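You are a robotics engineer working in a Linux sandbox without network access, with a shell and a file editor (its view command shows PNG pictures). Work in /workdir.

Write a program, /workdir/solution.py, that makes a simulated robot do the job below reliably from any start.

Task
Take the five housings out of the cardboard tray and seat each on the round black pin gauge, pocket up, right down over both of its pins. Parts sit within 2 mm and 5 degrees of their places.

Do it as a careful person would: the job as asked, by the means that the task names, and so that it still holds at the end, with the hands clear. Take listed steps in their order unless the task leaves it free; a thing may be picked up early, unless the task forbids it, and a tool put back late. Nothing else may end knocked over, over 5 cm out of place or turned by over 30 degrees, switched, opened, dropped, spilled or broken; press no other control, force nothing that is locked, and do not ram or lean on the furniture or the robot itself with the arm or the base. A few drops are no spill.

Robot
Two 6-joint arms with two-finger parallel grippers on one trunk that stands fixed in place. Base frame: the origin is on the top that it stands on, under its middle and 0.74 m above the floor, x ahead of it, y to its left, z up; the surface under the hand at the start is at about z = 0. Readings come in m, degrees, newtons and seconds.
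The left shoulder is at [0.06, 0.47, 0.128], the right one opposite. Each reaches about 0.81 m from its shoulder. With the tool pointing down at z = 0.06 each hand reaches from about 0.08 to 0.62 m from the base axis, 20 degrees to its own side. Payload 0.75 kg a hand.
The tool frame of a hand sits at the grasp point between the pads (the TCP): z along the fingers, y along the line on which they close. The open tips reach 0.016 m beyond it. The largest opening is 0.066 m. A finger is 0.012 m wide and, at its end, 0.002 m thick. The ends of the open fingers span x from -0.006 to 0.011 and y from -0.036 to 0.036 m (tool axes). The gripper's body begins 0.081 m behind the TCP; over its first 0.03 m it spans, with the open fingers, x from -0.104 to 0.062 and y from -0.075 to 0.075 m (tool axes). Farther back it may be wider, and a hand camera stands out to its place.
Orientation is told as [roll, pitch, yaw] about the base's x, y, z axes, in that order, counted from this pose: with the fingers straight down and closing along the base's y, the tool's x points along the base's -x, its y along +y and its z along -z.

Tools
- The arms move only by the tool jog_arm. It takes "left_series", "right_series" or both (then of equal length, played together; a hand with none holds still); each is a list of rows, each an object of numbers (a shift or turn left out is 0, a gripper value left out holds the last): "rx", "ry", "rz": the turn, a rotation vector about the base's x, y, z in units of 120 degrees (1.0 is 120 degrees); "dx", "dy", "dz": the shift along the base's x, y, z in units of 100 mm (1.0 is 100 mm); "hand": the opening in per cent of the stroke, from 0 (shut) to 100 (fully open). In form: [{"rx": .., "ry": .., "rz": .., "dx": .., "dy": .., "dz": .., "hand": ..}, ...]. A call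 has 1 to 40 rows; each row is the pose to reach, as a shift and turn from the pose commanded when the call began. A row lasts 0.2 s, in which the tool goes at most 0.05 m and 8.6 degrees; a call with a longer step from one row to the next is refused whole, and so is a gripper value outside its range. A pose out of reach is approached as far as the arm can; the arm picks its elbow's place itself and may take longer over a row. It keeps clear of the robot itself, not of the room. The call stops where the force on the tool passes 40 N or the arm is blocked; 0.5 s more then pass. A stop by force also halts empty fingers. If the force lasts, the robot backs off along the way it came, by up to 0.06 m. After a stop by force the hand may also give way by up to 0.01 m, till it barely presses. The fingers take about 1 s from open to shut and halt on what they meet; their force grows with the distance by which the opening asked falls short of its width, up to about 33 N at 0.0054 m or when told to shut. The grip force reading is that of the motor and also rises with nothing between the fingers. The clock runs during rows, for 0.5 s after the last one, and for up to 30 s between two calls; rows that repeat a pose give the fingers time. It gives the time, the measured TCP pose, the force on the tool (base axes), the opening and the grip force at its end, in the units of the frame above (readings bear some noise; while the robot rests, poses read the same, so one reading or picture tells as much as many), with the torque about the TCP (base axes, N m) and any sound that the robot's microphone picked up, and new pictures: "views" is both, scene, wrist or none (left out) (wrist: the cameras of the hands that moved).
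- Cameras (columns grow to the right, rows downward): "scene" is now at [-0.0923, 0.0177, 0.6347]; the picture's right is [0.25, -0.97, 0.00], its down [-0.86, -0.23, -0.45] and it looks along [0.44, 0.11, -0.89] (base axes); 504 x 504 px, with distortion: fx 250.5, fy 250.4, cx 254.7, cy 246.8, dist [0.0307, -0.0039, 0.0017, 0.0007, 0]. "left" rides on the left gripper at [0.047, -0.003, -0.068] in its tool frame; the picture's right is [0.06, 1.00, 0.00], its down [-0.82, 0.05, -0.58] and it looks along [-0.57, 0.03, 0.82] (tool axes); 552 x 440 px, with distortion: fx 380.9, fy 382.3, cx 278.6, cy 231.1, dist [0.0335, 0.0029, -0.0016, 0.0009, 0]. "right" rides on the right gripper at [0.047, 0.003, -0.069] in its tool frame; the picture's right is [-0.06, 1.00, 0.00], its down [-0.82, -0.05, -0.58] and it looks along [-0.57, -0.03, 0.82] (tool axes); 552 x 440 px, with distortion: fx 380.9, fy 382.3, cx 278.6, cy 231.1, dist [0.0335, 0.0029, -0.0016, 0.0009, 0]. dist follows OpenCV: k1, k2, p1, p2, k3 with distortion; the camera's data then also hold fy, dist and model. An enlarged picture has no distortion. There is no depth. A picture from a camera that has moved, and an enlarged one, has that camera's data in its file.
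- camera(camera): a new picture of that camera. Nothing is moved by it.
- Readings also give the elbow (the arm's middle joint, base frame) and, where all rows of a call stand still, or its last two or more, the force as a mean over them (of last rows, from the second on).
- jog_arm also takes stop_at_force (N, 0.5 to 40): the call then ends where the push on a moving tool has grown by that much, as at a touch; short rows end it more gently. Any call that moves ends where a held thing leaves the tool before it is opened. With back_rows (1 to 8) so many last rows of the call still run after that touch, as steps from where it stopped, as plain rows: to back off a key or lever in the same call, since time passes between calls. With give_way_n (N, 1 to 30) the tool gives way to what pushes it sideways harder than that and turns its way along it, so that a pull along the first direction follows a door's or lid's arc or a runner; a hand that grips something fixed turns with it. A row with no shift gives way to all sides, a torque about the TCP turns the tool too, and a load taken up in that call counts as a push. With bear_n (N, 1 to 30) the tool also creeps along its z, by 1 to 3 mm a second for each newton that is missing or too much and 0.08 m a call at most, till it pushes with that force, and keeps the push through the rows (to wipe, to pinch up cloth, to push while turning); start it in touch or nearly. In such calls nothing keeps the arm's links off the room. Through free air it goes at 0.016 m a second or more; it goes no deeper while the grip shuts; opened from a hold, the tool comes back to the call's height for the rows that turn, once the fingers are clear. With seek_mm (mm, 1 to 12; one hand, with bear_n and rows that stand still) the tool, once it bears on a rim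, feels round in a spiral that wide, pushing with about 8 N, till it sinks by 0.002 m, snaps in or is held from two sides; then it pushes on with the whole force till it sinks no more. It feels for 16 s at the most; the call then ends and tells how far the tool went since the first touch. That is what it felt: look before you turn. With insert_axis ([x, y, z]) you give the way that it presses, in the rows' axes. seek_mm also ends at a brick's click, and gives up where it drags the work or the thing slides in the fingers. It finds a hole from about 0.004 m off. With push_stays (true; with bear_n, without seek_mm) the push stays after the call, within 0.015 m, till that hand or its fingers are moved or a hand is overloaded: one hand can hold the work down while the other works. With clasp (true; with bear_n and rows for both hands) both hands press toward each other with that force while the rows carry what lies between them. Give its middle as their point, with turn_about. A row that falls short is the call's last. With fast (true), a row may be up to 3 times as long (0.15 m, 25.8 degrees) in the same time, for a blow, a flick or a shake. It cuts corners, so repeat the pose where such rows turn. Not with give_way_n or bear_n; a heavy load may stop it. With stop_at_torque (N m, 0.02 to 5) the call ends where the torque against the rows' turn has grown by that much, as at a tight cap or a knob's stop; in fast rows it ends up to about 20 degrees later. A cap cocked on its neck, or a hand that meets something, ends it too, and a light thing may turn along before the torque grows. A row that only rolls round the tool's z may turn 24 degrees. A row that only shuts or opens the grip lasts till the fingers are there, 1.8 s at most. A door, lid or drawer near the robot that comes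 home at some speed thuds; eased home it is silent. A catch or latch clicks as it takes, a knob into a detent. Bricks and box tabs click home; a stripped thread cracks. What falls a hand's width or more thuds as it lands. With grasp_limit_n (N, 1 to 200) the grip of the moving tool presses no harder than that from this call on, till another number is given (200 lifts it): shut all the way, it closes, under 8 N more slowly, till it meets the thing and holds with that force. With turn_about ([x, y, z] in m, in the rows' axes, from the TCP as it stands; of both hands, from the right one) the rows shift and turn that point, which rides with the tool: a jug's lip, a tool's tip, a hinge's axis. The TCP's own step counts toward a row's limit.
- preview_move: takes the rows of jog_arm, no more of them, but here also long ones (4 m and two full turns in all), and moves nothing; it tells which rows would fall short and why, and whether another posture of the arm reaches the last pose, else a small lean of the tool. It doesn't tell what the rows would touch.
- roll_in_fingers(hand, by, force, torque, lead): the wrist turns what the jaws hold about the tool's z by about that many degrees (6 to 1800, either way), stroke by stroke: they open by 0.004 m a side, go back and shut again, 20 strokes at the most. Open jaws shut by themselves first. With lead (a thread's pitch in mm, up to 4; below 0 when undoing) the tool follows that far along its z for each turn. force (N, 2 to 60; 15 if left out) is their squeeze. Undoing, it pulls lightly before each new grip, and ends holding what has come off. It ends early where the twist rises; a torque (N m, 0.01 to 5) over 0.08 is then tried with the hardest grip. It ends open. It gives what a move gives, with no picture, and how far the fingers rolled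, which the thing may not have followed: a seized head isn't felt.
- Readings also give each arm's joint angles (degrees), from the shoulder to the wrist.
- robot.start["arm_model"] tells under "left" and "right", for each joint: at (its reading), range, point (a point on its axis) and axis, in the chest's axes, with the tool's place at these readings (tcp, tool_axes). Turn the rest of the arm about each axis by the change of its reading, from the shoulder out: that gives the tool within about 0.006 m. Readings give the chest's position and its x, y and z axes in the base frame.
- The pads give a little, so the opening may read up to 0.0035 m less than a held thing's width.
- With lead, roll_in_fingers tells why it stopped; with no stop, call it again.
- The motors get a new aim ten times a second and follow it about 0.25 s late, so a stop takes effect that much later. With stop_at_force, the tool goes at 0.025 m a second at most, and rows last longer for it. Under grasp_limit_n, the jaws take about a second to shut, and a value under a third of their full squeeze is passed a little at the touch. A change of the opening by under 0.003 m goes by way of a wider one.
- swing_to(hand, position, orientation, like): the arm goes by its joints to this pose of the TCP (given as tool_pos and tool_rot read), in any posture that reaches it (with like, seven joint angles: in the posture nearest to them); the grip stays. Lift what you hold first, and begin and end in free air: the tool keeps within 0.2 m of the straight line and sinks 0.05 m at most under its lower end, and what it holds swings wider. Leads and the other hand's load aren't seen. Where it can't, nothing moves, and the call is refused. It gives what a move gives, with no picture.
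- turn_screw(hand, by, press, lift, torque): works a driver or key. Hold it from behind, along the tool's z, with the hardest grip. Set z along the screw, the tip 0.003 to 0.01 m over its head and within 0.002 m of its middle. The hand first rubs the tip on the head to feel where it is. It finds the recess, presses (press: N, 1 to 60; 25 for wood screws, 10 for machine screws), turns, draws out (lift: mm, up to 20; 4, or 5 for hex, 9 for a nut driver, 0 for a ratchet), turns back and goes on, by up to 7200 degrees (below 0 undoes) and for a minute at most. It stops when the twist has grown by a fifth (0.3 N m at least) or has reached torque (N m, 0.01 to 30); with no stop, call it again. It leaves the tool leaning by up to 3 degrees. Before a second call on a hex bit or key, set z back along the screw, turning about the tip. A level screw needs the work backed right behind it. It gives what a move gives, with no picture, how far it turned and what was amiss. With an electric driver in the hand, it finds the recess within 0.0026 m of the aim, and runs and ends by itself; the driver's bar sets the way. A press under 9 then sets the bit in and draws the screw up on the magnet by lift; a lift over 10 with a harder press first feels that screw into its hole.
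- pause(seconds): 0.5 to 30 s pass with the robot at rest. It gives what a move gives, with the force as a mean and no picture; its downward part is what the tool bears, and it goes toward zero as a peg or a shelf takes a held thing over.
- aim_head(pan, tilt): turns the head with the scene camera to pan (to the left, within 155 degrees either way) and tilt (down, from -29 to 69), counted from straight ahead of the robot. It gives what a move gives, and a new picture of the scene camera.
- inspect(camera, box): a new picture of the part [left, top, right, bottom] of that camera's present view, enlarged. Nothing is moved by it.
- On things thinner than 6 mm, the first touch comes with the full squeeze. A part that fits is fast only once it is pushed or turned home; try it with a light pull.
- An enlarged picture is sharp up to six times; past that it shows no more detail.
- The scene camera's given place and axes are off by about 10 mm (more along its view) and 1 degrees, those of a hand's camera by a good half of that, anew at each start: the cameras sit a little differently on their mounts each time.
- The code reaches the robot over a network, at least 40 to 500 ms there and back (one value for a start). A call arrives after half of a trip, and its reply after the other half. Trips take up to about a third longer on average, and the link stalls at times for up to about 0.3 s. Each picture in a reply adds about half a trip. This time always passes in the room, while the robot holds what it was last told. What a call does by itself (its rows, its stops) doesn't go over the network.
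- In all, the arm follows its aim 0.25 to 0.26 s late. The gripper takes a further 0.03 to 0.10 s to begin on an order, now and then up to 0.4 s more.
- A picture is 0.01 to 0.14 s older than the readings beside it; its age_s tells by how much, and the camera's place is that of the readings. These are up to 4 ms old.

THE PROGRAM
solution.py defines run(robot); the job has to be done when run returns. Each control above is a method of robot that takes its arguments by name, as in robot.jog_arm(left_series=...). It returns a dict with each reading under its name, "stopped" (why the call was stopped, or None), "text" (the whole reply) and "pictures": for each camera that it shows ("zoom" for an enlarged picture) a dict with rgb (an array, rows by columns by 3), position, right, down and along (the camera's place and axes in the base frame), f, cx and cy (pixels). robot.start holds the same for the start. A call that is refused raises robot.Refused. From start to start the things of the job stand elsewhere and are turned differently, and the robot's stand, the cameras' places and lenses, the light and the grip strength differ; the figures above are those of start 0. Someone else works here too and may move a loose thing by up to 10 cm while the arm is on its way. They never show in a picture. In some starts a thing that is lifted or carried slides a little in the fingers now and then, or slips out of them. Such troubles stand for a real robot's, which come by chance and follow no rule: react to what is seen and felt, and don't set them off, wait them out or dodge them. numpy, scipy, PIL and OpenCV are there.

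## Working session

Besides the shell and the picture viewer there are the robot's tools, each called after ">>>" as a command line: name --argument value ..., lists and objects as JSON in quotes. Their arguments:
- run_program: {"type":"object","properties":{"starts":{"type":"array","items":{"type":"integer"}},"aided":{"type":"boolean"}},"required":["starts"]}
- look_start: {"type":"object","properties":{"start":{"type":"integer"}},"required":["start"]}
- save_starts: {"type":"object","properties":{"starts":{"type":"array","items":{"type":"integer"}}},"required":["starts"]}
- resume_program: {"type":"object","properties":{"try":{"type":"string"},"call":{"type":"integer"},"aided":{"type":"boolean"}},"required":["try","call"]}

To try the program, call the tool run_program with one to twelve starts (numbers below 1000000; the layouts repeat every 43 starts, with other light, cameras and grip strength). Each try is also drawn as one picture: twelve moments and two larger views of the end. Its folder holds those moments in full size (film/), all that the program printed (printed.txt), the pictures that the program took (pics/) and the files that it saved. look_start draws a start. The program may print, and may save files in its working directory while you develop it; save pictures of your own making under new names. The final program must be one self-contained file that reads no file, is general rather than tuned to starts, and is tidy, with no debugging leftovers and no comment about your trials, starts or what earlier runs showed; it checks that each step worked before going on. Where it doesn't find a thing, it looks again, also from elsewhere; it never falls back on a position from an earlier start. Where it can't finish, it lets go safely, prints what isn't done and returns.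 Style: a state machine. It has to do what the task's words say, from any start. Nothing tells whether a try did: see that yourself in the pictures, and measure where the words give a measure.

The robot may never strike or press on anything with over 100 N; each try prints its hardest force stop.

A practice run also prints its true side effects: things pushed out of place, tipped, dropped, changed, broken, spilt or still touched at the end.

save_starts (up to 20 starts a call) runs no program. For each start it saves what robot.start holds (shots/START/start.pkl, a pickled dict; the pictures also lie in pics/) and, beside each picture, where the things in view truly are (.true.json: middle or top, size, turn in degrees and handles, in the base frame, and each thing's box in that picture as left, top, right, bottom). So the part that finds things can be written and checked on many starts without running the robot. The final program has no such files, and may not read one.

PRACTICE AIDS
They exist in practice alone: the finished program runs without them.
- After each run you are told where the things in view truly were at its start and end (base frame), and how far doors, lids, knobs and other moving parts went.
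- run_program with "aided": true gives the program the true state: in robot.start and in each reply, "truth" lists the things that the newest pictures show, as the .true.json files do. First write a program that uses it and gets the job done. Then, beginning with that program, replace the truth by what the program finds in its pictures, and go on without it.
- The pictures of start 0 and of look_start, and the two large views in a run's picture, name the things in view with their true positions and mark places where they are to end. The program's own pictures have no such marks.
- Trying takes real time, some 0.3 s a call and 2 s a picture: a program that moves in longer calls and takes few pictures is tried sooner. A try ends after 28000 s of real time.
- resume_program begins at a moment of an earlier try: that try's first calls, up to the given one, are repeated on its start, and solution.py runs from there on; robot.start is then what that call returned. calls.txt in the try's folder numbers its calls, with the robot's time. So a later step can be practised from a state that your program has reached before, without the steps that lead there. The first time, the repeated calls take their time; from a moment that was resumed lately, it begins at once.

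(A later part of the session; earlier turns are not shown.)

```bash
cd /workdir && cat src/f_job.py
```

```text
# ---------------------------------------------------------------- the job

TRAVEL_HEIGHT = 0.11
TILES = grid([0.12, 0.36, 0.6], span(0.48, 0.24), [0])

FROM_THE_HEAD = leeway(0.006, 0.003, 1, 180)
AT_FIRST_SIGHT = leeway(0.004, 0.005, 5, 180)
WHEN_TOPPLED = leeway(0.018, 0.006, 5, 20)
AT_REST = leeway(0.005, 0.003, 1.5, 4)
IN_THE_FINGERS = leeway(0.006, 0.004, 4, 8)
AFTER_A_SLIDE = leeway(0.015, 0.008, 12, 24)
ON_ARRIVAL = leeway(0.012, 0.005, 2, 2)
OFF_COURSE = leeway(0.03, 0.01, 5, 5)


def misfit(pose, goal):
    """Level offset and height at the worse of the two holes, and tilt, of a housing against a pose."""
    relative = inverse(goal) @ pose
    holes = np.array([(0, 0, 0), (EAR_OFFSET, 0, 0)])
    offsets = place(relative, holes) - holes
    return np.linalg.norm(offsets[:, :2], axis=1).max(), offsets[:, 2].max(), tilt_of(relative)


def nearest_first(points, centre):
    return sorted(points, key=lambda point: np.linalg.norm(point[:2] - centre[:2]))


class Job:
    """The state machine. Each state is a method that returns the next state.

    prepare > locate_gauge > meet_gauge > survey > choose > approach > take > carry, and then
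    either set_down > survey, or line_up > lower > release > check > survey, until finish.
    seek and sweep look for a missing housing, and shove frees one that cannot be gripped;
    recover and put_aside follow any trouble.
    """

    def __init__(self, robot):
        self.robot = robot
        self.arms = [Arm(robot, side) for side in ("left", "right")]
        self.head = Head(robot)
        self.bench = Bench([arm.chain.shoulder for arm in self.arms])
        self.seater = None      # the arm on the gauge's side
        self.gauge_bias = None  # that arm's bias when it last saw the gauge
        self.move = None        # the carry under way
        self.held = None        # the pose of the housing in the grip frame
        self.left_at = None     # where a housing last left the fingers, unless it is seated
        self.accounted = 0      # how many housings were known when last counted
        self.patience = 90      # spent by every move begun, every trouble and every vain search

    def run(self):
        state = self.prepare
        while state:
            try:
                state = state()
            except (Trouble, ValueError, self.robot.Refused) as trouble:
                print(f"{state.__name__}: {trouble}")
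                self.patience -= 1
                state = self.recover if self.patience > -6 else None
        missing = COUNT - len(self.bench.placed)
        print(f"Not done: {missing} of the {COUNT} housings not seated." if missing else "All housings are seated.")

    # ---- moving

    def rise(self, arm):
        if arm.pose[2, 3] < TRAVEL_HEIGHT - 0.015:
            arm.glide(arm.chain.unfolded(raised(arm.pose, TRAVEL_HEIGHT - arm.pose[2, 3])), 0.012)

    def park(self, but=None):
        for arm in self.arms:
            if arm is not but and spacing(arm.pose, arm.parking) > 0.03:
                self.rise(arm)
                arm.glide(arm.parking)

    def go_to_look(self, arm, pose):
        self.park(but=arm)
        self.rise(arm)
        if arm.opening < STROKE - 0.002:
            arm.set_opening(STROKE)
        arm.glide(arm.chain.unfolded(pose, 0.015))
        return arm.look()

    def let_go(self):
        arm = self.move.arm
        arm.set_opening(self.move.grasp.opening)
        self.left_at, self.held = (arm.pose @ self.held)[:3, 3], None

    # ---- looking

    def search(self, centre, half=0.13):
        """The loose housings that the head camera shows about a place."""
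        bench = self.bench
        view = self.head.enlarge(centre, half + 0.02)
        bench.hide_walls(view)
        found = find_housings(view, centre[:2] - half, centre[:2] + half, 0, [1], FROM_THE_HEAD)
        for seen in found:
            position, sight = seen.pose[:3, 3], seen.pose[:3, 3] - view.eye
            seen.pose = level_frame(position + sight * (bench.floor_at(position) - position[2]) / sight[2], yaw_of(seen.pose))
        return [seen for seen in found if not bench.on_gauge(seen.pose[:3, 3])]

    def search_toppled(self, view, centre, half, but=None):
        """The housings, lying any way, that a picture shows about a place besides the known ones."""
        bench = self.bench
        bench.hide_walls(view)
        for pose in bench.housings():
            if pose is not but:
                hide_housing(view, pose)
        places = find_busy_places(view, centre[:2] - half, centre[:2] + half)[:3]
        found = (find_toppled(view, spot, bench.floor_at(spot)) for spot in places)
        return list(itertools.islice((seen for seen in found if seen.quality > CLEAR_FIT and not bench.given_up(seen.pose)), 1))

    def find_again(self, view, housing):
        """The pose at which a hand camera shows a housing that it has come to take."""
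        centre = place(housing, MIDDLE)
        found = []
        if not toppled(housing):
            found = find_housings(view, centre[:2] - 0.06, centre[:2] + 0.06, housing[2, 3], np.arange(0.88, 1.13, 0.03), AT_FIRST_SIGHT, 8)
            found = [seen for seen in found if spacing(seen.pose, housing) < 0.03]
        if not found:
            found = self.search_toppled(view, centre, 0.04, housing)
        if toppled(housing):
            expected = measure_housing(view, housing, WHEN_TOPPLED)
            found = [seen for seen in found if seen.quality > expected.quality + 0.04] or distinct([expected])
        return found[0].pose if found and spacing(found[0].pose, housing) < 0.04 else None

    def check_stations(self):
        """Strike off the seated housings that the head camera no longer shows as seated."""
        bench = self.bench
        if bench.placed:
            view = self.head.enlarge(bench.gauge[:3, 3], 0.13)
            for number, pose in list(bench.placed.items()):
                seen = measure_housing(view, pose, AT_REST)
                if seen.quality < GOOD_FIT or np.linalg.norm(difference(seen.pose, pose)[3:]) > 4 * DEG:
                    self.left_at = bench.placed.pop(number)[:3, 3]

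    def sight_housing(self):
        """Measure the housing that the fingers are nearing."""
        move = self.move
        view = move.arm.look()
        self.bench.hide_walls(view)
        seen = measure_housing(view, move.housing, AT_REST)
        if seen.quality < GOOD_FIT or misfit(seen.pose, move.housing)[0] > 0.006:
            raise Trouble("the housing is no longer where it was")
        self.take_in(seen.pose)

    def take_in(self, seen):
        """Correct the arm by a surveyed housing; a stray one is itself corrected."""
        if self.bench.is_stray(self.move.housing):
            self.move.housing[:] = seen
        else:
            self.move.arm.correct(seen, self.move.housing)

    def sight_held(self):
        """Measure how the housing sits in the fingers; gives the picture without it.

        A toppled housing may show too few edges; for it, the fingers' opening is proof enough.
        """
        arm = self.move.arm
        if not self.move.grasp.holds_at(arm.opening):
            raise Trouble("the fingers hold no housing")
        view = arm.look()
        seen = measure_housing(view, arm.pose @ self.held, IN_THE_FINGERS)
        if seen.quality < 0.72:
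            seen = best_of(seen, measure_housing(view, arm.pose @ self.held, AFTER_A_SLIDE))
        if seen.quality > GOOD_FIT:
            self.held = inverse(arm.pose) @ seen.pose
        elif not toppled(self.move.housing):
            raise Trouble("the housing does not show in the fingers")
        hide_housing(view, arm.pose @ self.held)
        return view

    def sight_gauge(self, view, arm, needed=True):
        """Measure the gauge, and correct the arm by it."""
        gauge, stations = self.bench.gauge, self.bench.placed
        for pose in self.bench.loose + self.bench.strays:
            hide_housing(view, pose)
        seen = measure_gauge(view, gauge, stations, ON_ARRIVAL)
        if seen.quality < 0.65:
            by_pins = find_gauge(view, gauge, 0.036, 10 * DEG).pose
            seen = best_of(seen, measure_gauge(view, seen.pose, stations, OFF_COURSE), measure_gauge(view, by_pins, stations, ON_ARRIVAL))
        if seen.quality > GOOD_FIT:
            arm.correct(seen.pose, gauge)
            self.gauge_bias = arm.bias.copy()
        elif needed:
            raise Trouble("the hand camera does not show the gauge")

    def enter(self, pose, view):
        """Enter a housing that a hand camera has measured, as seated or as a stray; gives the next state."""
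        bench = self.bench
        for number in bench.free_stations():
            offset, height, tilt = misfit(pose, bench.station(number))
            if offset < 0.0018 and height < 0.0018 and tilt < 3.5 * DEG:
                bench.placed[number], self.left_at = bench.station(number), None
                return self.survey
        bench.add_stray(pose, view.eye)
        return self.choose

    # ---- states

    def prepare(self):
        """Park the arms and learn how their cameras sit."""
        for arm in self.arms:
            if not arm.calibrated:
                arm.swing(arm.joints_for(moved(arm.parking, turn=(0, 0, self.patience % 3 * 40 * DEG))))
                arm.set_opening(0.05)
                arm.calibrate()
        return self.locate_gauge

    def locate_gauge(self):
        self.head.turn()
        for disc in find_discs(self.head.overview(), TABLE_LOW, TABLE_HIGH)[:4]:
            seen = find_gauge(self.head.enlarge(disc, 0.13), level_frame(disc, 0), 0.012, 36 * DEG)
            if seen.quality > GOOD_FIT:
                pose = self.head.level_by(seen.pose)
                self.bench.gauge = level_frame(pose[:3, 3], yaw_of(pose))
                for arm in self.arms:
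                    arm.chain.limit = self.bench.edge(self.head.wide, np.sign(arm.chain.shoulder[1])) + 0.033
                return self.meet_gauge
        raise Trouble("the gauge is not in view")

    def meet_gauge(self):
        """Show the gauge to the nearer arm, which will seat the housings."""
        centre = self.bench.gauge[:3, 3]
        arm = nearer_first(self.arms, centre)[0]
        above = level_frame(centre, arm.chain.bearing(centre)) @ frame((-0.06, 0, 0.11)) @ POINTING_DOWN
        self.sight_gauge(self.go_to_look(arm, above), arm)
        self.seater = arm
        return self.survey

    def survey(self):
        """With the arms out of the way, find the tray and the housings."""
        bench = self.bench
        self.move = None
        self.park()
        wide = self.head.overview()
        self.check_stations()
        if len(bench.placed) == COUNT:
            return self.finish
        tray = find_tray(wide, TABLE_LOW, TABLE_HIGH)
        if tray is None or tray.quality < GOOD_FIT:
            self.head.turn()
            raise Trouble("the tray is not in view")
        bench.tray = tray.pose
        likely = [] if self.left_at is None else [self.left_at]
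        likely += [place(bench.tray, (0, y, 0)) for y in (-0.11, 0.11)]
        for pose in bench.loose:
            if np.abs(np.array(likely) - pose[:3, 3]).max(1).min() > 0.12:
                likely.append(pose[:3, 3])
        wanted = self.accounted if self.accounted > len(bench.placed) else COUNT
        found = []
        for centre in likely + nearest_first(TILES, bench.tray[:3, 3]):
            found = distinct(found + self.search(centre))
            bench.loose = [seen.pose for seen in found[:COUNT - len(bench.placed)]]
            bench.strays = [stray for stray in bench.strays if all(wide.gap(stray, pose) > 0.02 for pose in bench.loose)]
            if len(bench.housings()) >= wanted:
                break
        if len(bench.housings()) < max(self.accounted, len(bench.placed) + 1):
            return self.seek
        self.accounted = len(bench.housings())
        return self.choose

    def seek(self):
        """Look with the head camera for a housing that does not lie flat on the bench."""
        bench = self.bench
        centre = bench.tray[:3, 3] if self.left_at is None else self.left_at
        for seen in self.search_toppled(self.head.enlarge(centre, 0.15), centre, 0.13):
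            bench.add_stray(seen.pose, self.head.wide.eye)
            self.accounted = len(bench.housings())
            return self.choose
        return self.sweep

    def sweep(self):
        """Look with the hand cameras for a housing that the head camera does not show."""
        bench = self.bench
        bench.map_clutter(self.head.wide)
        first = bench.tray[:3, 3] if self.left_at is None else self.left_at * (1, 1, 0)
        for spot in [first] + nearest_first(grid(np.arange(0.12, 0.6, 0.14), span(0.5, 0.14), [0]), first):
            arm = nearer_first(self.arms, spot)[0]
            above = level_frame(spot, arm.chain.bearing(spot)) @ frame((-0.04, 0, 0.15)) @ POINTING_DOWN
            if arm.chain.reserve(above) < 0 or bench.clearance(place(above, gripper_points(STROKE)[1]), spot).min() < 0.02:
                continue
            view = self.go_to_look(arm, above)
            found = find_housings(view, spot[:2] - 0.1, spot[:2] + 0.1, 0, np.arange(0.94, 1.32, 0.03), AT_FIRST_SIGHT)
            for seen in bench.unknown(view, found) or bench.unknown(view, self.search_toppled(view, spot, 0.08)):
                self.accounted = len(bench.housings()) + 1
                return self.enter(seen.pose, view)
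        self.accounted = len(bench.housings())
        self.patience -= 15
        self.head.turn()
        raise Trouble("a housing is missing")

    def choose(self):
        """Plan the next move. A stray that offers no hold is looked at anew."""
        bench = self.bench
        self.patience -= 1
        if self.patience <= 0:
            return self.finish
        bench.map_clutter(self.head.wide)
        self.move = next(filter(None, plans(bench, self.seater, self.arms)), None)
        if self.move:
            return self.approach
        bench.failed_grasps.clear()
        self.patience -= 5
        if not bench.strays:
            raise Trouble("no housing can be reached")
        self.left_at = bench.strays.pop(0)[:3, 3]
        return self.sweep

    def approach(self):
        """From above the housing, make sure that it lies as planned."""
        move, bench = self.move, self.bench
        arm, housing, stray = move.arm, move.housing, bench.is_stray(move.housing)
        view = self.go_to_look(arm, housing @ move.grasp.grip @ frame((0.028, 0, -0.115) if stray else (0.012, 0, -0.1)))
        seen = self.find_again(view, housing)
        if seen is None:
            arm.bias[:] = 0
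            raise Trouble("the housing is not where it was")
        relative, shift = inverse(housing) @ seen, spacing(seen, housing)
        if tilt_of(relative) > 12 * DEG or (stray and shift > 0.025):
            bench.forget(housing)
            return self.enter(seen, view)
        if abs(yaw_of(relative)) > 8 * DEG:
            housing[:] = housing @ level_frame((0, 0, 0), yaw_of(relative))
            return self.choose
        bias = arm.bias.copy()
        self.take_in(seen)
        if stray or shift < 0.006:
            return self.shove if isinstance(move.grasp, Shove) else self.take
        self.park()
        view = self.head.enlarge(housing[:3, 3], 0.07)
        bench.hide_walls(view)
        again = measure_housing(view, housing, FROM_THE_HEAD)
        if again.quality < GOOD_FIT or view.gap(again.pose, housing) > 0.003:
            arm.bias = bias
            raise Trouble("the housing has been moved")
        return self.choose

    def shove(self):
        """Push the housing out of its tight place with the shut fingers."""
        move = self.move
        arm, start = move.arm, move.housing @ move.grasp.grip
        arm.set_opening(0)
        arm.settle(raised(start, 0.06), 0.002)
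        arm.glide(start, 0.008, learn=False)
        if arm.pose[2, 3] > start[2, 3] + 0.006:
            raise Trouble("the fingers do not get down behind the housing")
        arm.glide(moved(start, move.grasp.push), 0.005, learn=False)
        self.bench.forget(move.housing)
        self.left_at = move.goal[:3, 3]
        return self.survey

    def take(self):
        """Go down around the housing, looking on the way, and grip it."""
        move, bench = self.move, self.bench
        arm, grasp = move.arm, move.grasp
        arm.set_opening(grasp.opening)
        for distance, tolerance in ((0.06, 0.002), (0.022, 0.0006), (0, 0.0008)):
            arm.settle(move.housing @ grasp.grip @ frame((0, 0, -distance)), tolerance)
            self.sight_housing()
        grip = move.housing @ grasp.grip
        arm.settle(grip, 0.0008)
        x, y, depth = place(inverse(grip), arm.pose[:3, 3])
        if np.linalg.norm([x, y, min(depth, 0)]) > 0.003:
            raise Trouble("the fingers do not get down around the housing")
        arm.set_opening(0)
        self.held = inverse(arm.pose) @ move.housing
        try:
            self.sight_held()
        except Trouble:
            self.let_go()
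            raise
        bench.forget(move.housing)
        return self.carry

    def carry(self):
        move = self.move
        arm = move.arm
        height = max(self.bench.highest_between(move.housing, move.goal), lowest(move.housing)) + 0.025
        arm.glide(raised(arm.pose, height - lowest(move.housing)), 0.008)
        self.sight_held()
        if move.station is not None:
            arm.bias = self.gauge_bias.copy()
        arm.glide(raised(move.goal, height - lowest(move.goal)) @ inverse(self.held))
        view = self.sight_held()
        if move.station is None:
            return self.set_down
        self.sight_gauge(view, arm)
        return self.line_up

    def set_down(self):
        """Lower the housing until the bench holds the hand back, and let go."""
        arm, goal = self.move.arm, self.move.goal @ inverse(self.held)
        arm.glide(raised(goal, 0.012), 0.012)
        for height in (0.002, -0.005, -0.012, -0.019):
            arm.glide(raised(goal, height), 0.004, learn=False)
            if arm.pose[2, 3] - goal[2, 3] - height > 0.003:
                break
        arm.relax()
        self.let_go()
        return self.survey

    def line_up(self):
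        """Bring both holes over their pins."""
        move = self.move
        arm = move.arm
        move.tries += 1
        for height in (0.028,) + (0.016,) * 6:
            above = raised(move.goal, height)
            arm.settle(above @ inverse(self.held), 0.001 if height > 0.02 else 0.0002)
            self.sight_gauge(self.sight_held(), arm)
            offset, _, tilt = misfit(arm.pose @ self.held, above)
            if height < 0.02 and offset < 0.0008 and tilt < 1.5 * DEG:
                return self.lower
        raise Trouble("the housing does not line up with the pins")

    def lower(self):
        """Go down over the pins; lift and line up anew if the housing is held back."""
        move = self.move
        arm = move.arm
        for height in (0.009, 0.004, -0.002):
            arm.nudge(raised(move.goal, height) @ inverse(self.held), learn=False)
            self.sight_gauge(self.sight_held(), arm, needed=False)
            gap = misfit(arm.pose @ self.held, move.goal)[1]
            if gap < (0.001 if height > 0 else 0.003):
                return self.release
            if gap - height > 0.006:
                break
        if move.tries > 3:
            raise Trouble("the housing does not go down over the pins")
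        arm.glide(raised(arm.pose, 0.028 - gap), 0.005)
        return self.line_up

    def release(self):
        arm = self.move.arm
        arm.relax()
        self.let_go()
        arm.glide(raised(arm.pose, 0.035), 0.006)
        return self.check

    def check(self):
        """Measure the released housing against the gauge."""
        arm = self.move.arm
        view = arm.look()
        seen = measure_housing(view, self.move.goal, IN_THE_FINGERS)
        if seen.quality < GOOD_FIT:
            raise Trouble("the housing is not on its pins")
        from_grip = inverse(arm.pose) @ seen.pose
        hide_housing(view, seen.pose)
        self.sight_gauge(view, arm)
        return self.enter(arm.pose @ from_grip, view)

    def recover(self):
        """Get the hands free and clear, and go back to looking."""
        move = self.move
        if move and any(pose is move.housing for pose in self.bench.housings()):
            self.bench.failed_grasps.append((move.grasp, move.housing))
            self.bench.forget(move.housing)
            self.left_at = move.housing[:3, 3]
        if self.held is not None:
            self.left_at = (move.arm.pose @ self.held)[:3, 3]
            if move.grasp.holds_at(move.arm.opening) and self.patience > -3:
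                return self.put_aside
            self.let_go()
        for arm in self.arms:
            arm.regain()
        if self.patience <= 0:
            return self.finish
        return self.survey if self.seater else self.prepare

    def put_aside(self):
        """Take the held housing to a free spot, so that it can be gripped afresh."""
        move, bench = self.move, self.bench
        arm = move.arm
        arm.regain()
        self.rise(arm)
        goal = choose_spot(bench, arm, move.grasp, self.seater, free_spots(bench, (arm, self.seater), None), None)
        move.goal = move.housing if goal is None else goal
        arm.glide(raised(move.goal, 0.09) @ inverse(self.held))
        return self.set_down

    def finish(self):
        self.park()


def run(robot):
    Job(robot).run()
```

```bash
cd /workdir && cat src/c_arm.py src/d_bench.py
```

```text
# ---------------------------------------------------------------- arms

class Trouble(Exception):
    """A step did not work."""


JOINTS = [0, 1, 3, 4, 5, 6]
TOOL_IN_GRIP = frame(-TIP_IN_TOOL)


class Chain:
    """An arm's kinematics, from its joint angles to the grip frame."""

    def __init__(self, start, side):
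        model = start["arm_model"][side]
        chest = frame_from_axes(start["chest axes"], start["chest position"])
        self.home = np.radians(model["at"])[JOINTS]
        self.pivots = place(chest, model["point"])[JOINTS]
        self.axes = np.array(model["axis"])[JOINTS] @ chest[:3, :3].T
        self.axes /= np.linalg.norm(self.axes, axis=1, keepdims=True)
        self.home_pose = chest @ frame_from_axes(model["tool_axes"], model["tcp"]) @ frame(TIP_IN_TOOL)
        self.shoulder = self.pivots[1]
        self.wrist = place(inverse(self.home_pose), self.pivots[4])
        self.upper, self.fore = (np.linalg.norm(self.pivots[a] - self.pivots[b]) for a, b in ((1, 2), (2, 4)))
        self.limit = abs(self.shoulder[1]) + 0.1   # how far to its own side the upper arm may swing

    def forward(self, joints):
        """The grip's pose and its Jacobian."""
        pose, axes, pivots = np.eye(4), [], []
        for axis, pivot, angle in zip(self.axes, self.pivots, joints - self.home):
            axes.append(pose[:3, :3] @ axis)
            pivots.append(place(pose, pivot))
            link = frame(turn=axis * angle)
            link[:3, 3] = pivot - link[:3, :3] @ pivot
            pose = pose @ link
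        pose = pose @ self.home_pose
        return pose, np.hstack([np.cross(axes, pose[:3, 3] - pivots), axes]).T

    def pose(self, joints):
        return self.forward(joints)[0]

    def bearing(self, point):
        return np.arctan2(point[1] - self.shoulder[1], point[0] - self.shoulder[0])

    def reach(self, goal):
        """The way from the shoulder to the wrist, and the upper arm's slope, at this pose."""
        way = place(goal, self.wrist) - self.shoulder
        direct = np.linalg.norm(way)
        bend = np.arccos(min((self.upper ** 2 + direct ** 2 - self.fore ** 2) / (2 * self.upper * direct), 1))
        return way, np.arcsin(way[2] / direct) + bend

    def wrist_angles(self, goal):
        """The forearm's twist, the wrist's bend and the hand's roll at this pose."""
        way, slope = self.reach(goal)
        x, y = unit(way[:2])
        along, side = unit(way - self.upper * np.array([x * np.cos(slope), y * np.cos(slope), np.sin(slope)])), (-y, x, 0)
        return Rotation.from_matrix(np.array([np.cross(side, along), side, along]) @ goal[:3, :3]).as_euler("ZYZ")

    def elbow_room(self, goal):
        """How far the back of the upper arm stays inside its limit at this pose."""
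        way, slope = self.reach(goal)
        x, y = unit(way[:2])
        back = 0.08 - self.upper * np.cos(slope)
        return self.limit - abs(self.shoulder[1]) + back * y * np.sign(self.shoulder[1]) - 0.03 * abs(x)

    def unfolded(self, goal, room=0.0):
        """The pose, moved away from the shoulder as far as it takes to leave the elbow this room."""
        bearing = self.bearing(place(goal, self.wrist))
        options = (moved(goal, (out * np.cos(bearing), out * np.sin(bearing), 0)) for out in np.arange(0, 0.15, 0.002))
        return next((option for option in options if self.elbow_room(option) >= room), goal)

    def reserve(self, goal):
        """Length to spare before the arm is stretched or folded, or the wrist bent or rolled, too far."""
        way, (twist, bend, roll) = self.reach(goal)[0], self.wrist_angles(goal)
        return min(self.upper + self.fore - 0.02 - np.linalg.norm(way), np.hypot(*way[:2]) - 0.11, self.elbow_room(goal),
                   0.2 * min(60 * DEG - abs(twist), bend - 30 * DEG, 122 * DEG - bend), 0.1 * (162 * DEG - abs(roll)))

    def solve(self, goal, joints=None):
        """The joint angles, near the given ones or else with the elbow up, that reach the goal."""
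        if joints is None:
            sense, (twist, bend, roll) = np.sign(self.axes[0, 2]), self.wrist_angles(goal)
            joints = np.array([sense * self.bearing(place(goal, self.wrist)), 0.2, 1.4, sense * twist, bend, sense * roll])
        for _ in range(40):
            pose, jacobian = self.forward(joints)
            error = difference(goal, pose)
            if np.abs(error).max() < 1e-6:
                return joints
            step = np.linalg.solve(jacobian.T @ jacobian + 1e-6 * np.eye(6), jacobian.T @ error)
            joints = joints + step * min(1.0, 0.4 / np.abs(step).max())
        raise Trouble("a pose is out of reach")


class Arm:
    """One arm with its gripper and hand camera.

    Friction leaves each joint behind its aim, so the aim leads by a learnt amount: a sag, plus
    a drag in the way of travel. The readings also differ from the true pose; that bias, in the
    joints and as a shift, is corrected whenever the hand camera sees a thing whose pose is known.
    """

    BIAS_SPREAD = np.r_[np.radians([1, 1, 1, 3, 3, 3]), 0.015, 0.015, 0.005]
    SCATTER = 0.09 * DEG
    WEIGHTS = np.array([1, 1, 0.5, 0.04, 0.04, 0.04])

    def __init__(self, robot, side):
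        self.robot, self.side = robot, side
        self.chain = Chain(robot.start, side)
        self.sag = np.radians([0, -1.0, -0.4, 0, 0.05, 0])
        self.drag = np.radians([0.15, 0.92, 0.42, 0.15, 0.2, 0.17])
        self.bias = np.zeros(9)
        self.aim = None
        self.parking = level_frame(self.chain.shoulder * (1, 0.94, 0) + (0.24, 0, 0.2), 0) @ POINTING_DOWN
        self.read(robot.start)
        self.lens = inverse(self.pose) @ camera_pose(robot.start["pictures"][side])
        self.calibrated = False

    @property
    def pose(self):
        """Where the grip is believed to be."""
        return moved(self.chain.pose(self.joints + self.bias[:6]), self.bias[6:])

    def joints_for(self, goal, near=None):
        seed = None if near is None else near + self.bias[:6]
        return self.chain.solve(moved(goal, -self.bias[6:]), seed) - self.bias[:6]

    def read(self, reply):
        joints = np.radians(reply[f"{self.side}_joint angles"])[JOINTS]
        pose, jacobian = self.chain.forward(joints)
        tool = (pose @ TOOL_IN_GRIP)[:3, 3]
        slopes = jacobian[:3] + np.cross(jacobian[3:].T, tool - pose[:3, 3]).T
        gap = np.array(reply[f"{self.side}_tool_pos"]) - tool
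        self.joints = joints + slopes.T @ np.linalg.solve(slopes @ slopes.T + 0.01 * np.eye(3), gap)
        self.opening = reply[f"{self.side}_gripper_width"]
        self.fell_short = any("out of reach" in key for key in reply)
        if reply["stopped"] or self.fell_short:
            self.aim = None
            raise Trouble(f"the {self.side} arm stopped: {reply['stopped'] or 'a pose is out of its reach'}")

    def swing(self, joints):
        """Go by the joints, after which the aim is known exactly."""
        tool = self.chain.pose(joints) @ TOOL_IN_GRIP
        angles = Rotation.from_matrix((tool @ POINTING_DOWN)[:3, :3]).as_euler("xyz", degrees=True)
        like = np.degrees(np.insert(joints, 2, 0))
        self.aim = None
        self.read(self.robot.swing_to(hand=self.side, position=tool[:3, 3].tolist(), orientation=angles.tolist(), like=like.tolist()))
        self.aim = joints

    def jog(self, changes):
        """Send shifts and turns of the tool as rows."""
        rows = np.array(changes) / np.repeat([0.1, 120 * DEG], 3)
        rows = [dict(zip(("dx", "dy", "dz", "rx", "ry", "rz"), row)) for row in rows.tolist()]
        self.aim = None
        self.read(self.robot.jog_arm(**{f"{self.side}_series": rows}))

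    def play(self, aims):
        """Send aims for the joints as rows."""
        steps = []
        for before, after in zip([self.aim] + aims, aims):
            change = difference(self.chain.pose(after), self.chain.pose(before))
            count = int(max(np.linalg.norm(change[:3]) / 0.04, np.linalg.norm(change[3:]) / (7.5 * DEG))) + 1
            steps += list(np.linspace(before, after, count + 1)[1:])
        for first in range(0, len(steps), 40):
            part, origin = steps[first:first + 40], self.chain.pose(self.aim) @ TOOL_IN_GRIP
            self.jog([difference(self.chain.pose(aim) @ TOOL_IN_GRIP, origin) for aim in part])
            self.aim = part[-1]

    def follow(self, path, learn):
        """Lead the joints along a path of readings, then leave them without a pull."""
        path = np.vstack([self.joints, path])
        ways = np.clip(np.diff(path, axis=0) / (0.02 * DEG), -1, 1)
        aims = list(path + self.sag + np.vstack([ways[0], ways]) * self.drag)
        self.play(aims + [aims[-1]] * 3 + [path[-1] + self.sag])
        if learn:
            lag = np.clip(path[-1] - self.joints, -0.5 * DEG, 0.5 * DEG) * np.abs(ways[-1])
            self.sag += 0.2 * lag
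            self.drag = np.maximum(self.drag + 0.15 * lag * ways[-1], 0.05 * DEG)

    def glide(self, goal, stride=0.02, learn=True):
        """Go in a straight line, bent away from the shoulder where the elbow needs room."""
        start, first, last = self.pose, self.joints, self.joints_for(goal)
        room = min(0.025, self.chain.elbow_room(start), self.chain.elbow_room(goal)) - 0.001
        count = int(max(np.linalg.norm(goal[:3, 3] - start[:3, 3]) / stride, np.abs(last - first).max() / (5 * DEG))) + 1
        path = []
        for share in np.arange(1, count + 1) / count:
            joints = first + share * (last - first)
            pose = self.chain.pose(joints + self.bias[:6])
            pose[:3, 3] = start[:3, 3] + share * (goal[:3, 3] - start[:3, 3])
            path.append(self.joints_for(self.chain.unfolded(pose, room), joints))
        self.follow(path, learn)

    def nudge(self, goal, learn=True):
        """A short, fine move. Each joint that moves adds its scatter, so only useful ones do."""
        slopes = self.chain.forward(self.joints + self.bias[:6])[1] * self.WEIGHTS[:, None]
        error = difference(goal, self.pose) * self.WEIGHTS
        options = []
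        for used in grid(*[(0, 1)] * 6):
            step = np.linalg.pinv(slopes * used) @ error * used
            options.append((np.sum((slopes @ step - error) ** 2) + np.sum((slopes * used * self.SCATTER) ** 2), step))
        step = min(options, key=lambda option: option[0])[1]
        if step.any():
            count = int(np.linalg.norm(slopes @ step) / 0.003) + 1
            self.follow([self.joints + step * (k + 1) / count for k in range(count)], learn)
        return step.any()

    def off(self, goal):
        """How far the grip is from a pose, with height and turns weighed as level lengths."""
        return np.abs(difference(goal, self.pose) * self.WEIGHTS).max()

    def settle(self, goal, tolerance):
        """Go to a nearby pose, to within this tolerance if the joints allow."""
        if self.off(goal) > 0.005:
            self.glide(goal, 0.008)
        for _ in range(3):
            if self.off(goal) < tolerance or not self.nudge(goal):
                break

    def relax(self):
        """Stop pushing on whatever the hand has met."""
        self.play([self.joints + self.sag] * 2)

    def regain(self):
        """After a stop the aim is not known: get up into free air, and take a new one there."""
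        if self.aim is None:
            back = 0.03 * self.fell_short * unit(difference(self.parking, self.pose)[:2])
            self.jog(np.linspace(0, np.r_[back, np.clip(0.09 - self.pose[2, 3], 0.01, 0.05), 0, 0, 0], 7)[1:])
            self.swing(self.joints + self.sag)

    def set_opening(self, opening):
        rows = [{"hand": float(np.clip(100 * opening / STROKE, 0, 100))}] * 3
        self.read(self.robot.jog_arm(**{f"{self.side}_series": rows}))

    def look(self):
        """A picture of the hand camera, without the fingers."""
        picture = self.robot.camera(camera=self.side)["pictures"][self.side]
        view = View(picture, self.pose @ self.lens)
        for side in (-1, 1):
            view.hide(place(self.pose, finger_corners(self.opening, side)))
        return view

    def calibrate(self):
        """Learn how the camera sits, from the fingers in its picture."""
        picture = self.robot.camera(camera=self.side)["pictures"][self.side]
        grip, quality = find_fingers(View(picture, self.lens), np.eye(4), self.opening)
        if quality < 0.6:
            raise Trouble(f"the {self.side} camera does not show the fingers")
        self.lens, self.calibrated = inverse(grip) @ self.lens, True

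    def correct(self, seen, actual):
        """Take in that a thing just seen at one pose is actually at another."""
        goal = actual @ inverse(seen) @ self.pose
        for _ in range(4):
            jacobian = self.chain.forward(self.joints + self.bias[:6])[1]
            slopes = np.hstack([jacobian, np.eye(6, 3)]) * self.BIAS_SPREAD
            self.bias += self.BIAS_SPREAD * (np.linalg.pinv(slopes) @ difference(goal, self.pose))


# ---------------------------------------------------------------- the bench

TABLE_LOW, TABLE_HIGH = np.array([-0.05, -0.7]), np.array([0.75, 0.7])


class Head:
    """The head camera. Its mounting is corrected so that the gauge's plate lies level at its height."""

    def __init__(self, robot):
        self.robot = robot
        self.aims = itertools.cycle([(0, 62), (20, 58), (-20, 58), (0, 52)])
        self.mounting = np.eye(4)
        self.told = self.wide = None

    def turn(self):
        """Face the bench, each time from another direction."""
        pan, tilt = next(self.aims)
        self.robot.aim_head(pan=pan, tilt=tilt)

    def overview(self):
        picture = self.robot.camera(camera="scene")["pictures"]["scene"]
        self.told = camera_pose(picture)
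        self.wide = View(picture, self.told @ self.mounting)
        return self.wide

    def enlarge(self, centre, half):
        """An enlarged picture of the square about a place on the bench."""
        pixels = self.wide.project(grid([-half, half], [-half, half], [0, 0.03]) + (centre[0], centre[1], 0))
        low = np.clip(pixels.min(0), 0, self.wide.size - 30)
        high = np.clip(pixels.max(0), low + 30, self.wide.size)
        picture = self.robot.inspect(camera="scene", box=[int(value) for value in (*low, *high)])["pictures"]["zoom"]
        return View(picture, self.wide.pose @ inverse(self.told) @ camera_pose(picture))

    def level_by(self, gauge):
        """Correct the camera by a sighting of the gauge, and give the gauge's corrected pose."""
        change = levelling(gauge, self.wide.eye, PLATE_HEIGHT)
        self.wide.pose = change @ self.wide.pose
        self.mounting = inverse(self.told) @ self.wide.pose
        return change @ gauge


def levelling(pose, pivot, height):
    """The turn about a pivot, and the lift, that make a pose level at this height."""
    axis = np.cross(pose[:3, 2], (0, 0, 1))
    turn = axis * tilt_of(pose) / max(np.linalg.norm(axis), 1e-9)
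    change = frame(pivot, turn) @ frame(-pivot)
    return raised(change, height - (change @ pose)[2, 3])


def box_distance(points, half):
    """Signed level distance of points from a box about the origin."""
    beyond = np.abs(points[..., :2]) - half
    return np.linalg.norm(np.maximum(beyond, 0), axis=-1) + np.minimum(beyond.max(-1), 0)


class Bench:
    """What is known of the things on the bench."""

    MAP_STEP = 0.005

    def __init__(self, shoulders):
        self.gauge = self.tray = self.clutter = None
        self.loose = []         # housings that the head camera shows flat on the bench or in the tray
        self.strays = []        # housings that are toppled, on the gauge or hidden from it
        self.placed = {}        # seated housings, by station
        self.failed_grasps = []
        self.posts = [((0, 0), 0.046, 0.03)] + [((-0.2 * z, 0), 0.033, z + 0.04) for z in (0.03, 0.1, 0.18, 0.3)]
        self.posts += [(shoulder[:2], radius, top) for shoulder in shoulders for radius, top in ((0.08, 0.2), (0.115, 0.04))]

    def station(self, number):
        return self.gauge @ station(number)

    def free_stations(self):
        return [number for number in range(COUNT) if number not in self.placed]

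    def housings(self):
        return self.strays + self.loose + list(self.placed.values())

    def is_stray(self, housing):
        return any(pose is housing for pose in self.strays)

    def forget(self, housing):
        self.loose, self.strays = ([pose for pose in poses if pose is not housing] for poses in (self.loose, self.strays))

    def add_stray(self, pose, eye):
        """Enter a sighting. Off the gauge, it is moved along the line of sight to its floor, and out of the walls."""
        def overlap(option):
            hull = place(option, HULL)
            distances, tops = self.obstacles(hull, middle, None)
            return max(0.0005, np.minimum(-distances, tops[:, None] - hull[:, 2]).max())

        middle = place(pose, MIDDLE)
        drop = lowest(pose) - self.floor_at(middle)
        if not self.on_gauge(middle) and drop < 0.025:
            pose = moved(pose, (middle - eye) * drop / (eye - middle)[2])
            shifts = sorted(grid(span(0.012, 0.002), span(0.012, 0.002), [0]), key=np.linalg.norm)
            pose = min((moved(pose, shift) for shift in shifts), key=overlap)
        self.strays.append(pose)

    def unknown(self, view, sightings):
        """The sightings that are not in line with a known housing."""
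        return [seen for seen in sightings if all(view.gap(seen.pose, pose) > 0.03 for pose in self.housings())]

    def given_up(self, pose):
        """Whether taking a housing at this place has failed so often that there may be none."""
        return sum(spacing(pose, tried) < 0.02 for _, tried in self.failed_grasps) > 5

    def on_gauge(self, point):
        return np.linalg.norm(point[:2] - self.gauge[:2, 3]) < PLATE_RADIUS

    def in_tray(self, point):
        return box_distance(place(inverse(self.tray), point), TRAY_OUTER) < 0

    def floor_at(self, point):
        return TRAY_FLOOR * self.in_tray(point) + PLATE_HEIGHT * self.on_gauge(point)

    def hide_walls(self, view):
        """Leave out what the tray's walls may cover of a housing."""
        for axis, sign in grid([0, 1], [-1, 1]):
            spans = [(-half, half) for half in TRAY_OUTER]
            spans[axis] = (sign * TRAY_INNER[axis], sign * TRAY_OUTER[axis])
            view.hide(place(self.tray, grid(*spans, [TRAY_FLOOR + HOUSING_HEIGHT, TRAY_HEIGHT])), 2)

    def sort_by_colour(self, view):
        """The places of a plan of the bench, those that have its colour, and those that have another."""
        points, image, seen = view.plan(TABLE_LOW, TABLE_HIGH, 0, self.MAP_STEP)
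        tint = np.diff(np.log(image + 5), axis=2)
        beyond = np.linalg.norm(points[..., :2] - self.gauge[:2, 3], axis=2) - PLATE_RADIUS
        usual = np.median(tint[seen & (beyond > 0.005) & (beyond < 0.06)], 0)
        alike = np.linalg.norm(tint - usual, axis=2) < 0.55 * np.linalg.norm(usual)
        seen &= points[..., 0] > 0.06
        return points, ndimage.binary_opening(seen & alike, iterations=2), ndimage.binary_opening(seen & ~alike, iterations=2)

    def edge(self, view, side):
        """How far the bench shows to the left (side 1) or to the right (side -1); a wall may stand beyond."""
        points, bare, _ = self.sort_by_colour(view)
        return np.max(points[bare][:, 1] * side, initial=0.52)

    def map_clutter(self, view):
        """Map the distance to whatever differs from the bench's colour and is not a known thing."""
        view.hide(place(self.tray, grid(*np.outer(TRAY_OUTER + 0.006, (-1, 1)), [0, TRAY_HEIGHT])), 2)
        view.hide(place(self.gauge, np.vstack([arc("", (0, 0, z), PLATE_RADIUS + 0.005, 24)[1] for z in (-PLATE_HEIGHT, 0.005)])), 2)
        for pose in self.housings():
            hide_housing(view, pose)
        foreign = self.sort_by_colour(view)[2]
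        self.clutter = (ndimage.distance_transform_edt(~foreign) - ndimage.distance_transform_edt(foreign)) * self.MAP_STEP

    def obstacles(self, points, centre, ignore):
        """Level distances of points from each thing, with its top, on centre's side of the tray's walls."""
        in_tray = place(inverse(self.tray), points)
        walls = -box_distance(in_tray, TRAY_INNER) if self.in_tray(centre) else box_distance(in_tray, TRAY_OUTER)
        if self.on_gauge(centre):
            posts = self.posts + [(pin[:2], 0.005, pin[2]) for pin in place(self.gauge, np.vstack(GAUGE_MARKS[:2]))]
        else:
            posts = self.posts + [(self.gauge[:2, 3], PLATE_RADIUS, PLATE_HEIGHT)]
        for pose in self.housings():
            if pose is not ignore:
                posts += [(place(pose, MIDDLE + (offset, 0, 0))[:2], radius, place(pose, hull)[:, 2].max())
                          for offset, radius, hull in ((0, BODY_RADIUS, BODY_HULL), (EAR_OFFSET, EAR_RADIUS, EAR_HULL))]
        distances = [np.linalg.norm(points[:, :2] - middle, axis=1) - radius for middle, radius, _ in posts]
        return np.array([walls] + distances), np.array([TRAY_HEIGHT] + [top for _, _, top in posts])

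    def clearance(self, points, centre, ignore=None):
        """How far each point stays from all things as it comes down from above."""
        distances, tops = self.obstacles(points, centre, ignore)
        above = points[:, 2] - tops[:, None]
        gaps = np.where(above > 0, np.hypot(np.maximum(distances, 0), above), distances)
        cells = ((points[:, :2] - TABLE_LOW) / self.MAP_STEP).T
        clutter = ndimage.map_coordinates(self.clutter, cells, order=1, mode="nearest")
        return np.minimum(gaps.min(0), clutter + 0.2 * points[:, 2])

    def highest_between(self, start, end):
        """The top of what a carried housing passes on its way."""
        way = np.linspace(start[:3, 3], end[:3, 3], 60)
        in_tray = place(inverse(self.tray), way)
        over_wall = (box_distance(in_tray, TRAY_OUTER) < 0.07) & (box_distance(in_tray, TRAY_INNER) > -0.07)
        return TRAY_HEIGHT if over_wall.any() else PLATE_HEIGHT + HOUSING_HEIGHT
```

```bash
cd /workdir && cat src/a_geometry.py src/e_plan.py
```

```text
"""Seat five housings on the pin gauge.

The head camera surveys the bench. A housing that the gauge's arm cannot take across its
diameter is first carried, pinched by its rim, to a free spot. Every grip and every seating
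is guided by the hand camera, which measures the parts against models of their edges.
All lengths are in metres and all poses are 4 x 4 matrices.
"""
import itertools
from dataclasses import dataclass

import cv2
import numpy as np
from scipy import ndimage
from scipy.spatial.transform import Rotation

COUNT = 5
DEG = np.pi / 180

# Housing. Origin: on the bore's axis at the underside; x points to the ear.
BODY_RADIUS, POCKET_RADIUS, STEP_RADIUS = 0.0253, 0.02345, 0.0212
HOUSING_HEIGHT, STEP_HEIGHT = 0.017, 0.0093
EAR_OFFSET, EAR_RADIUS = 0.0338, 0.0071
NOTCH, NOTCH_HEIGHT = (217, 263), 0.0127
MIDDLE = np.array([0, 0, HOUSING_HEIGHT / 2])
SCREW_HOLES = [(-0.01681, 0.00986, 0.0091), (-0.00653, -0.01819, 0.0091)]

# Gauge. Origin: the middle of the plate's top; x points to one of the stations.
PLATE_RADIUS, PLATE_HEIGHT = 0.1052, 0.0175
STATION_RADIUS, SCREW_RADIUS = 0.06765, 0.0934
BORE_PIN_HEIGHT, EAR_PIN_HEIGHT = 0.0119, 0.009

# Tray. Origin: the middle of its underside; y runs along it.
TRAY_OUTER, TRAY_INNER = np.array([0.1013, 0.2297]), np.array([0.0994, 0.2174])
TRAY_HEIGHT, TRAY_FLOOR = 0.05, 0.003

# Gripper. The grip frame has the tool's axes and lies midway between the fingertips.
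TIP_IN_TOOL = np.array([0.0036, 0.0, 0.016])
STROKE = 0.066
POINTING_DOWN = np.diag([-1.0, 1.0, -1.0, 1.0])


# ---------------------------------------------------------------- poses

def frame(position=(0, 0, 0), turn=(0, 0, 0)):
    """The pose with this position and rotation vector."""
    pose = np.eye(4)
    pose[:3, :3] = cv2.Rodrigues(np.asarray(turn, float))[0]
    pose[:3, 3] = position
    return pose


def level_frame(position, yaw):
    return frame(position, (0, 0, yaw))


def frame_from_axes(axes, position):
    left, _, right = np.linalg.svd(np.asarray(axes, float).T)
    pose = frame(position)
    pose[:3, :3] = left @ right
    return pose


def inverse(pose):
    return np.linalg.inv(pose)


def place(pose, points):
    return np.asarray(points, float) @ pose[:3, :3].T + pose[:3, 3]


def turn_of(pose):
    return Rotation.from_matrix(pose[:3, :3]).as_rotvec()


def yaw_of(pose):
    return np.arctan2(pose[1, 0] - pose[0, 1], pose[0, 0] + pose[1, 1])


def tilt_of(pose):
    return np.arccos(np.clip(pose[2, 2], -1, 1))


def toppled(pose):
    return tilt_of(pose) > 20 * DEG


def difference(goal, pose):
    """Shift and rotation vector, in the outer axes, that take pose to goal."""
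    return np.r_[goal[:3, 3] - pose[:3, 3], turn_of(goal @ inverse(pose))]


def moved(pose, shift=(0, 0, 0), turn=(0, 0, 0)):
    """The pose shifted, and turned about its own origin, in the outer axes."""
    result = frame(turn=turn) @ pose
    result[:3, 3] = pose[:3, 3] + shift
    return result


def raised(pose, height):
    return moved(pose, (0, 0, height))


def unit(vector):
    return vector / np.linalg.norm(vector)


def spacing(first, second):
    """Horizontal distance between two poses."""
    return np.linalg.norm(first[:2, 3] - second[:2, 3])


def station(number):
    """A seated housing's pose in the gauge's frame."""
    return level_frame((0, 0, 0), number * 2 * np.pi / COUNT) @ level_frame((STATION_RADIUS, 0, 0), np.pi)


def span(reach, step):
    """Values a step apart about zero, within reach of it."""
    count = int(reach / step + 1e-6)
    return np.arange(-count, count + 1) * step


def grid(*axes):
    return np.stack(np.meshgrid(*axes, indexing="ij"), -1).reshape(-1, len(axes))


# ---------------------------------------------------------------- planning

def gripper_points(opening):
    """Points on the fingers and on the gripper's body, in the grip frame."""
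    fingers = [(x, side * y, -up) for up in (0, 0.007, 0.014, 0.022, 0.032, 0.044, 0.052, 0.065) for side in (-1, 1)
               for x in (-0.005 - 0.36 * up, 0, 0.005 + 0.22 * up) for y in (opening / 2, opening / 2 + 0.002 + 0.43 * up)]
    body = np.vstack([grid([-0.045, 0, 0.035], [-0.075, 0.075], [-0.097, -0.112, -0.13]),
                      grid([-0.108, 0.058], [-0.035, 0, 0.035], [-0.1, -0.112, -0.125, -0.14, -0.17]),
                      grid([-0.075, -0.04, 0, 0.03], [-0.035, 0, 0.035], [-0.1]),
                      grid([0.052], [-0.02, 0.02], [-0.084]), grid([-0.045, 0.045], [-0.045, 0.045], [-0.25])])
    return np.array(fingers), body


class Grasp:
    """A way to hold a housing: across its diameter, or pinched by its rim.

    Against the housing's axis, the hand leans about the line on which it closes. It lays the
    housing down with no more than a given slant; the rest of the lean is left as the housing's
    tilt, from which it falls flat if that is under 60 degrees, and else may stand on its edge.
    """

    def __init__(self, angle, lean, pinch_side=0, slant=20 * DEG):
        self.angle, self.lean, self.pinch = angle, lean, bool(pinch_side)
        self.opening = 0.014 if pinch_side else 0.061
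        leaning = POINTING_DOWN @ frame(turn=(0, lean, 0))
        if pinch_side:
            rim = level_frame((0.0235, 0, 0.006 + 0.005 * abs(np.sin(lean))), pinch_side * np.pi / 2)
            self.grip = level_frame((0, 0, 0), angle) @ rim @ leaning
        else:
            shallow = 0.004 * abs(np.sin(lean)) * np.sign(round(np.cos(lean), 6))
            self.grip = level_frame(MIDDLE + (0, 0, shallow), angle) @ leaning @ frame((0, 0, 0.004))
        self.fingers, self.body = gripper_points(self.opening)
        laid = frame(MIDDLE, (np.clip(lean, -slant, slant) - lean) * self.grip[:3, 1]) @ frame(-MIDDLE)
        self.laid = raised(laid, -lowest(laid))
        self.promise = np.interp(tilt_of(laid) / DEG, [0, 55, 75, 100, 115, 180], [1, 0.6, 0.2, 0.15, 0.01, 0.005]) / (1 + unrest(laid) / 0.02)

    def spares_ear(self):
        """Whether the fingers stay clear of the housing's own ear."""
        x, y, z = place(inverse(self.grip), np.linspace(EAR_HULL, EAR_HULL * (1, 1, 0), 6)).T
        return np.max([z, x - 0.005 + 0.22 * z, 0.36 * z - 0.005 - x, BODY_RADIUS - np.abs(y)], 0).min() > 0.0025

    def holds_at(self, opening):
        """Whether the fingers' opening fits this hold."""
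        return 0.0002 < opening < 0.008 if self.pinch else 0.044 < opening < 0.054

    def merit(self, bench, arm, housing, ignore):
        """How much room this hold leaves around a housing at this pose; below zero it is unfit."""
        grip, floor = housing @ self.grip, lowest(housing)
        slant, fingers, body = tilt_of(grip @ POINTING_DOWN), place(grip, self.fingers), place(grip, self.body)
        failed = any(np.array_equal(grasp.grip, self.grip) and spacing(pose, housing) < 0.01 for grasp, pose in bench.failed_grasps)
        if failed or slant > 52 * DEG or fingers[:, 2].min() < floor + 0.001 or body[:, 2].min() < floor + 0.025:
            return -1.0
        reserve = min(map(arm.chain.reserve, (grip, raised(grip, 0.085), grip @ frame((0, 0, -0.085)))))
        if reserve < 0:
            return -1.0
        gaps = bench.clearance(np.vstack([fingers, body]), place(housing, MIDDLE), ignore)
        room = min(gaps[:len(fingers)].min() - 0.003, 0.4 * (gaps[len(fingers):].min() - 0.005))
        if room < 0:
            return room
        ease = (1 - 0.3 * self.pinch - 0.05 * abs(arm.chain.wrist_angles(grip)[2])) * (1 - slant / (70 * DEG))
        return min(room, 0.012) * ease * (0.55 + 15 * min(reserve, 0.03))


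class Shove(Grasp):
    """The shut fingers, set down behind a housing so as to push it along a level way."""

    pinch = False
    fingers, body = gripper_points(0)

    def __init__(self, housing, push, height, yaw, lean):
        self.push = push
        tip, hull, way = place(housing, MIDDLE) + (0, 0, height), place(housing, HULL), unit(push)
        behind = np.max((tip - hull) @ way + 0.43 * np.maximum(hull[:, 2] - tip[2], 0)) + 0.007
        self.grip = inverse(housing) @ frame(tip - behind * way, lean * way) @ level_frame((0, 0, 0), yaw) @ POINTING_DOWN


LEANS = np.radians([0, -15, 15])
SEATING_GRASPS = [Grasp(angle * DEG, 0) for angle in (0, -10, 10, -20, 20)]
CARRYING_GRASPS = ([Grasp((angle + half) * DEG, lean) for angle in range(-45, 46, 15) for half in (0, 180) for lean in LEANS]
                   + [Grasp(angle * DEG, lean, side) for angle in (45, 60, 75, 90, 102, 113, 187, 194, 288, 300, 313)
                      for side in (-1, 1) for lean in LEANS])
TURNING_GRASPS = list(filter(Grasp.spares_ear, (Grasp(angle * DEG, lean * DEG, 0, slant * DEG) for angle, lean, slant
                                                in grid(range(0, 360, 10), span(180, 15), (20, 35, 50)) if slant < abs(lean) + 21)))


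@dataclass
class Move:
    """One carry of a housing: to a station of the gauge, or else to a spot."""
    arm: Arm
    housing: np.ndarray
    grasp: Grasp
    goal: np.ndarray
    station: int = None
    tries: int = 0


def plan_seating(bench, arm, housing):
    """The move that takes a housing straight to a free station, if there is one."""
    options = []
    for grasp in SEATING_GRASPS:
        taking = grasp.merit(bench, arm, housing, housing)
        for number in bench.free_stations() if taking > 0.002 else ():
            giving = grasp.merit(bench, arm, bench.station(number), housing)
            if giving > 0:
                options.append((taking * (1 - abs(grasp.angle)) + 0.1 * giving, Move(arm, housing, grasp, bench.station(number), number)))
    return max(options, key=lambda option: option[0])[1] if options else None


def free_spots(bench, arms, housing):
    """Places within reach of these arms, roomiest first."""
    spots = grid(np.arange(0.08, 0.5, 0.01), np.arange(-0.4, 0.4, 0.01), [0])
    stretch = np.max([np.linalg.norm(spots[:, :2] - arm.chain.shoulder[:2], axis=1) for arm in arms], 0)
    inside = bench.in_tray(spots)
    room = np.zeros(len(spots))
    for side in (inside, ~inside):
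        if side.any():
            room[side] = bench.clearance(spots[side], spots[side][0], housing)
    score = np.minimum(room, 0.085) - 0.3 * np.maximum(stretch - 0.5, 0) - 0.02 * np.linalg.norm(spots - bench.gauge[:3, 3], axis=1)
    chosen = []
    for k in np.argsort(-score):
        if stretch[k] < 0.55 and room[k] > 0.055 and all(np.linalg.norm(spots[k] - other) > 0.04 for other in chosen):
            chosen.append(spots[k])
    return [(x, y, bench.floor_at((x, y, 0))) for x, y, _ in chosen[:10]]


def choose_spot(bench, arm, grasp, taker, spots, housing):
    """The pose at one of these spots at which the arm can leave a housing for the taker, if there is one."""
    options = []
    for rank, spot in enumerate(spots):
        for yaw in np.arange(0, 360, 15) * DEG:
            flat = level_frame(spot, yaw)
            merit = 1.5 * grasp.merit(bench, arm, flat @ grasp.laid, housing)
            if merit > 0.002 and abs(grasp.lean) < 20 * DEG:
                merit = min(merit, *(hold.merit(bench, taker, flat, housing) for hold in SEATING_GRASPS[-2:]))
            if merit > 0.002:
                options.append((merit * (1 - 0.03 * rank), flat @ grasp.laid))
    return max(options, key=lambda option: option[0])[1] if options else None


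def plan_relay(bench, arm, taker, housing, grasps):
    """The move, if there is one, that lays a housing down for the taker, or turns it toward pocket up."""
    merits = [grasp.merit(bench, arm, housing, housing) * grasp.promise for grasp in grasps]
    spots = free_spots(bench, (arm, taker), housing)
    for k in np.argsort(merits)[::-1][:len(grasps) // 13]:
        goal = choose_spot(bench, arm, grasps[k], taker, spots, housing) if merits[k] > 0 else None
        if goal is not None:
            return Move(arm, housing, grasps[k], goal)
    return None


def plan_shove(bench, arm, housing):
    """The push, if there is one, that brings a housing from a tight place to the most room."""
    middle, options = place(housing, MIDDLE), []
    postures = grid([0, 0.55 * (middle[2] - lowest(housing))], arm.chain.bearing(middle) + span(90 * DEG, 30 * DEG), LEANS)
    for heading, length in grid(np.arange(0, 360, 15) * DEG, [0.05, 0.08]):
        push = length * np.array([np.cos(heading), np.sin(heading), 0])
        track = (*middle[:2], lowest(housing)) + np.linspace(0, push, 8)
        room = np.minimum(bench.clearance(track, middle, housing), track[:, 0])
        for posture in postures if room.min() > min(room[0], 0.03) - 0.003 else ():
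            shove = Shove(housing, push, *posture)
            merit = min(shove.merit(bench, arm, moved(housing, shift), housing) for shift in np.linspace(0, push, 4))
            if merit > 0:
                options.append((min(room[-1], 0.06) + merit, Move(arm, housing, shove, moved(housing, push))))
    return max(options, key=lambda option: option[0])[1] if options else None


def nearer_first(arms, point):
    return sorted(arms, key=lambda arm: np.linalg.norm(arm.chain.shoulder - point))


def plans(bench, seater, arms):
    """Moves, or None where there is none, in the order in which they are wanted.

    A stray housing comes first, then one that can be seated at once, then the nearest.
    """
    def relays(housing, grasps):
        return (plan_relay(bench, arm, seater, housing, grasps) for arm in nearer_first(arms, housing[:3, 3]))

    def rescues(housing):
        yield from relays(housing, TURNING_GRASPS)
        yield from (plan_shove(bench, arm, housing) for arm in nearer_first(arms, housing[:3, 3]))

    options = [(housing, plan_seating(bench, seater, housing)) for housing in bench.strays + bench.loose]
    options.sort(key=lambda option: (not bench.is_stray(option[0]), not option[1], spacing(option[0], bench.gauge)))
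    for housing, seating in options:
        yield seating
        yield from rescues(housing) if toppled(housing) else relays(housing, CARRYING_GRASPS)
    for housing, _ in options:
        yield from relays(housing, CARRYING_GRASPS) if toppled(housing) else rescues(housing)
```

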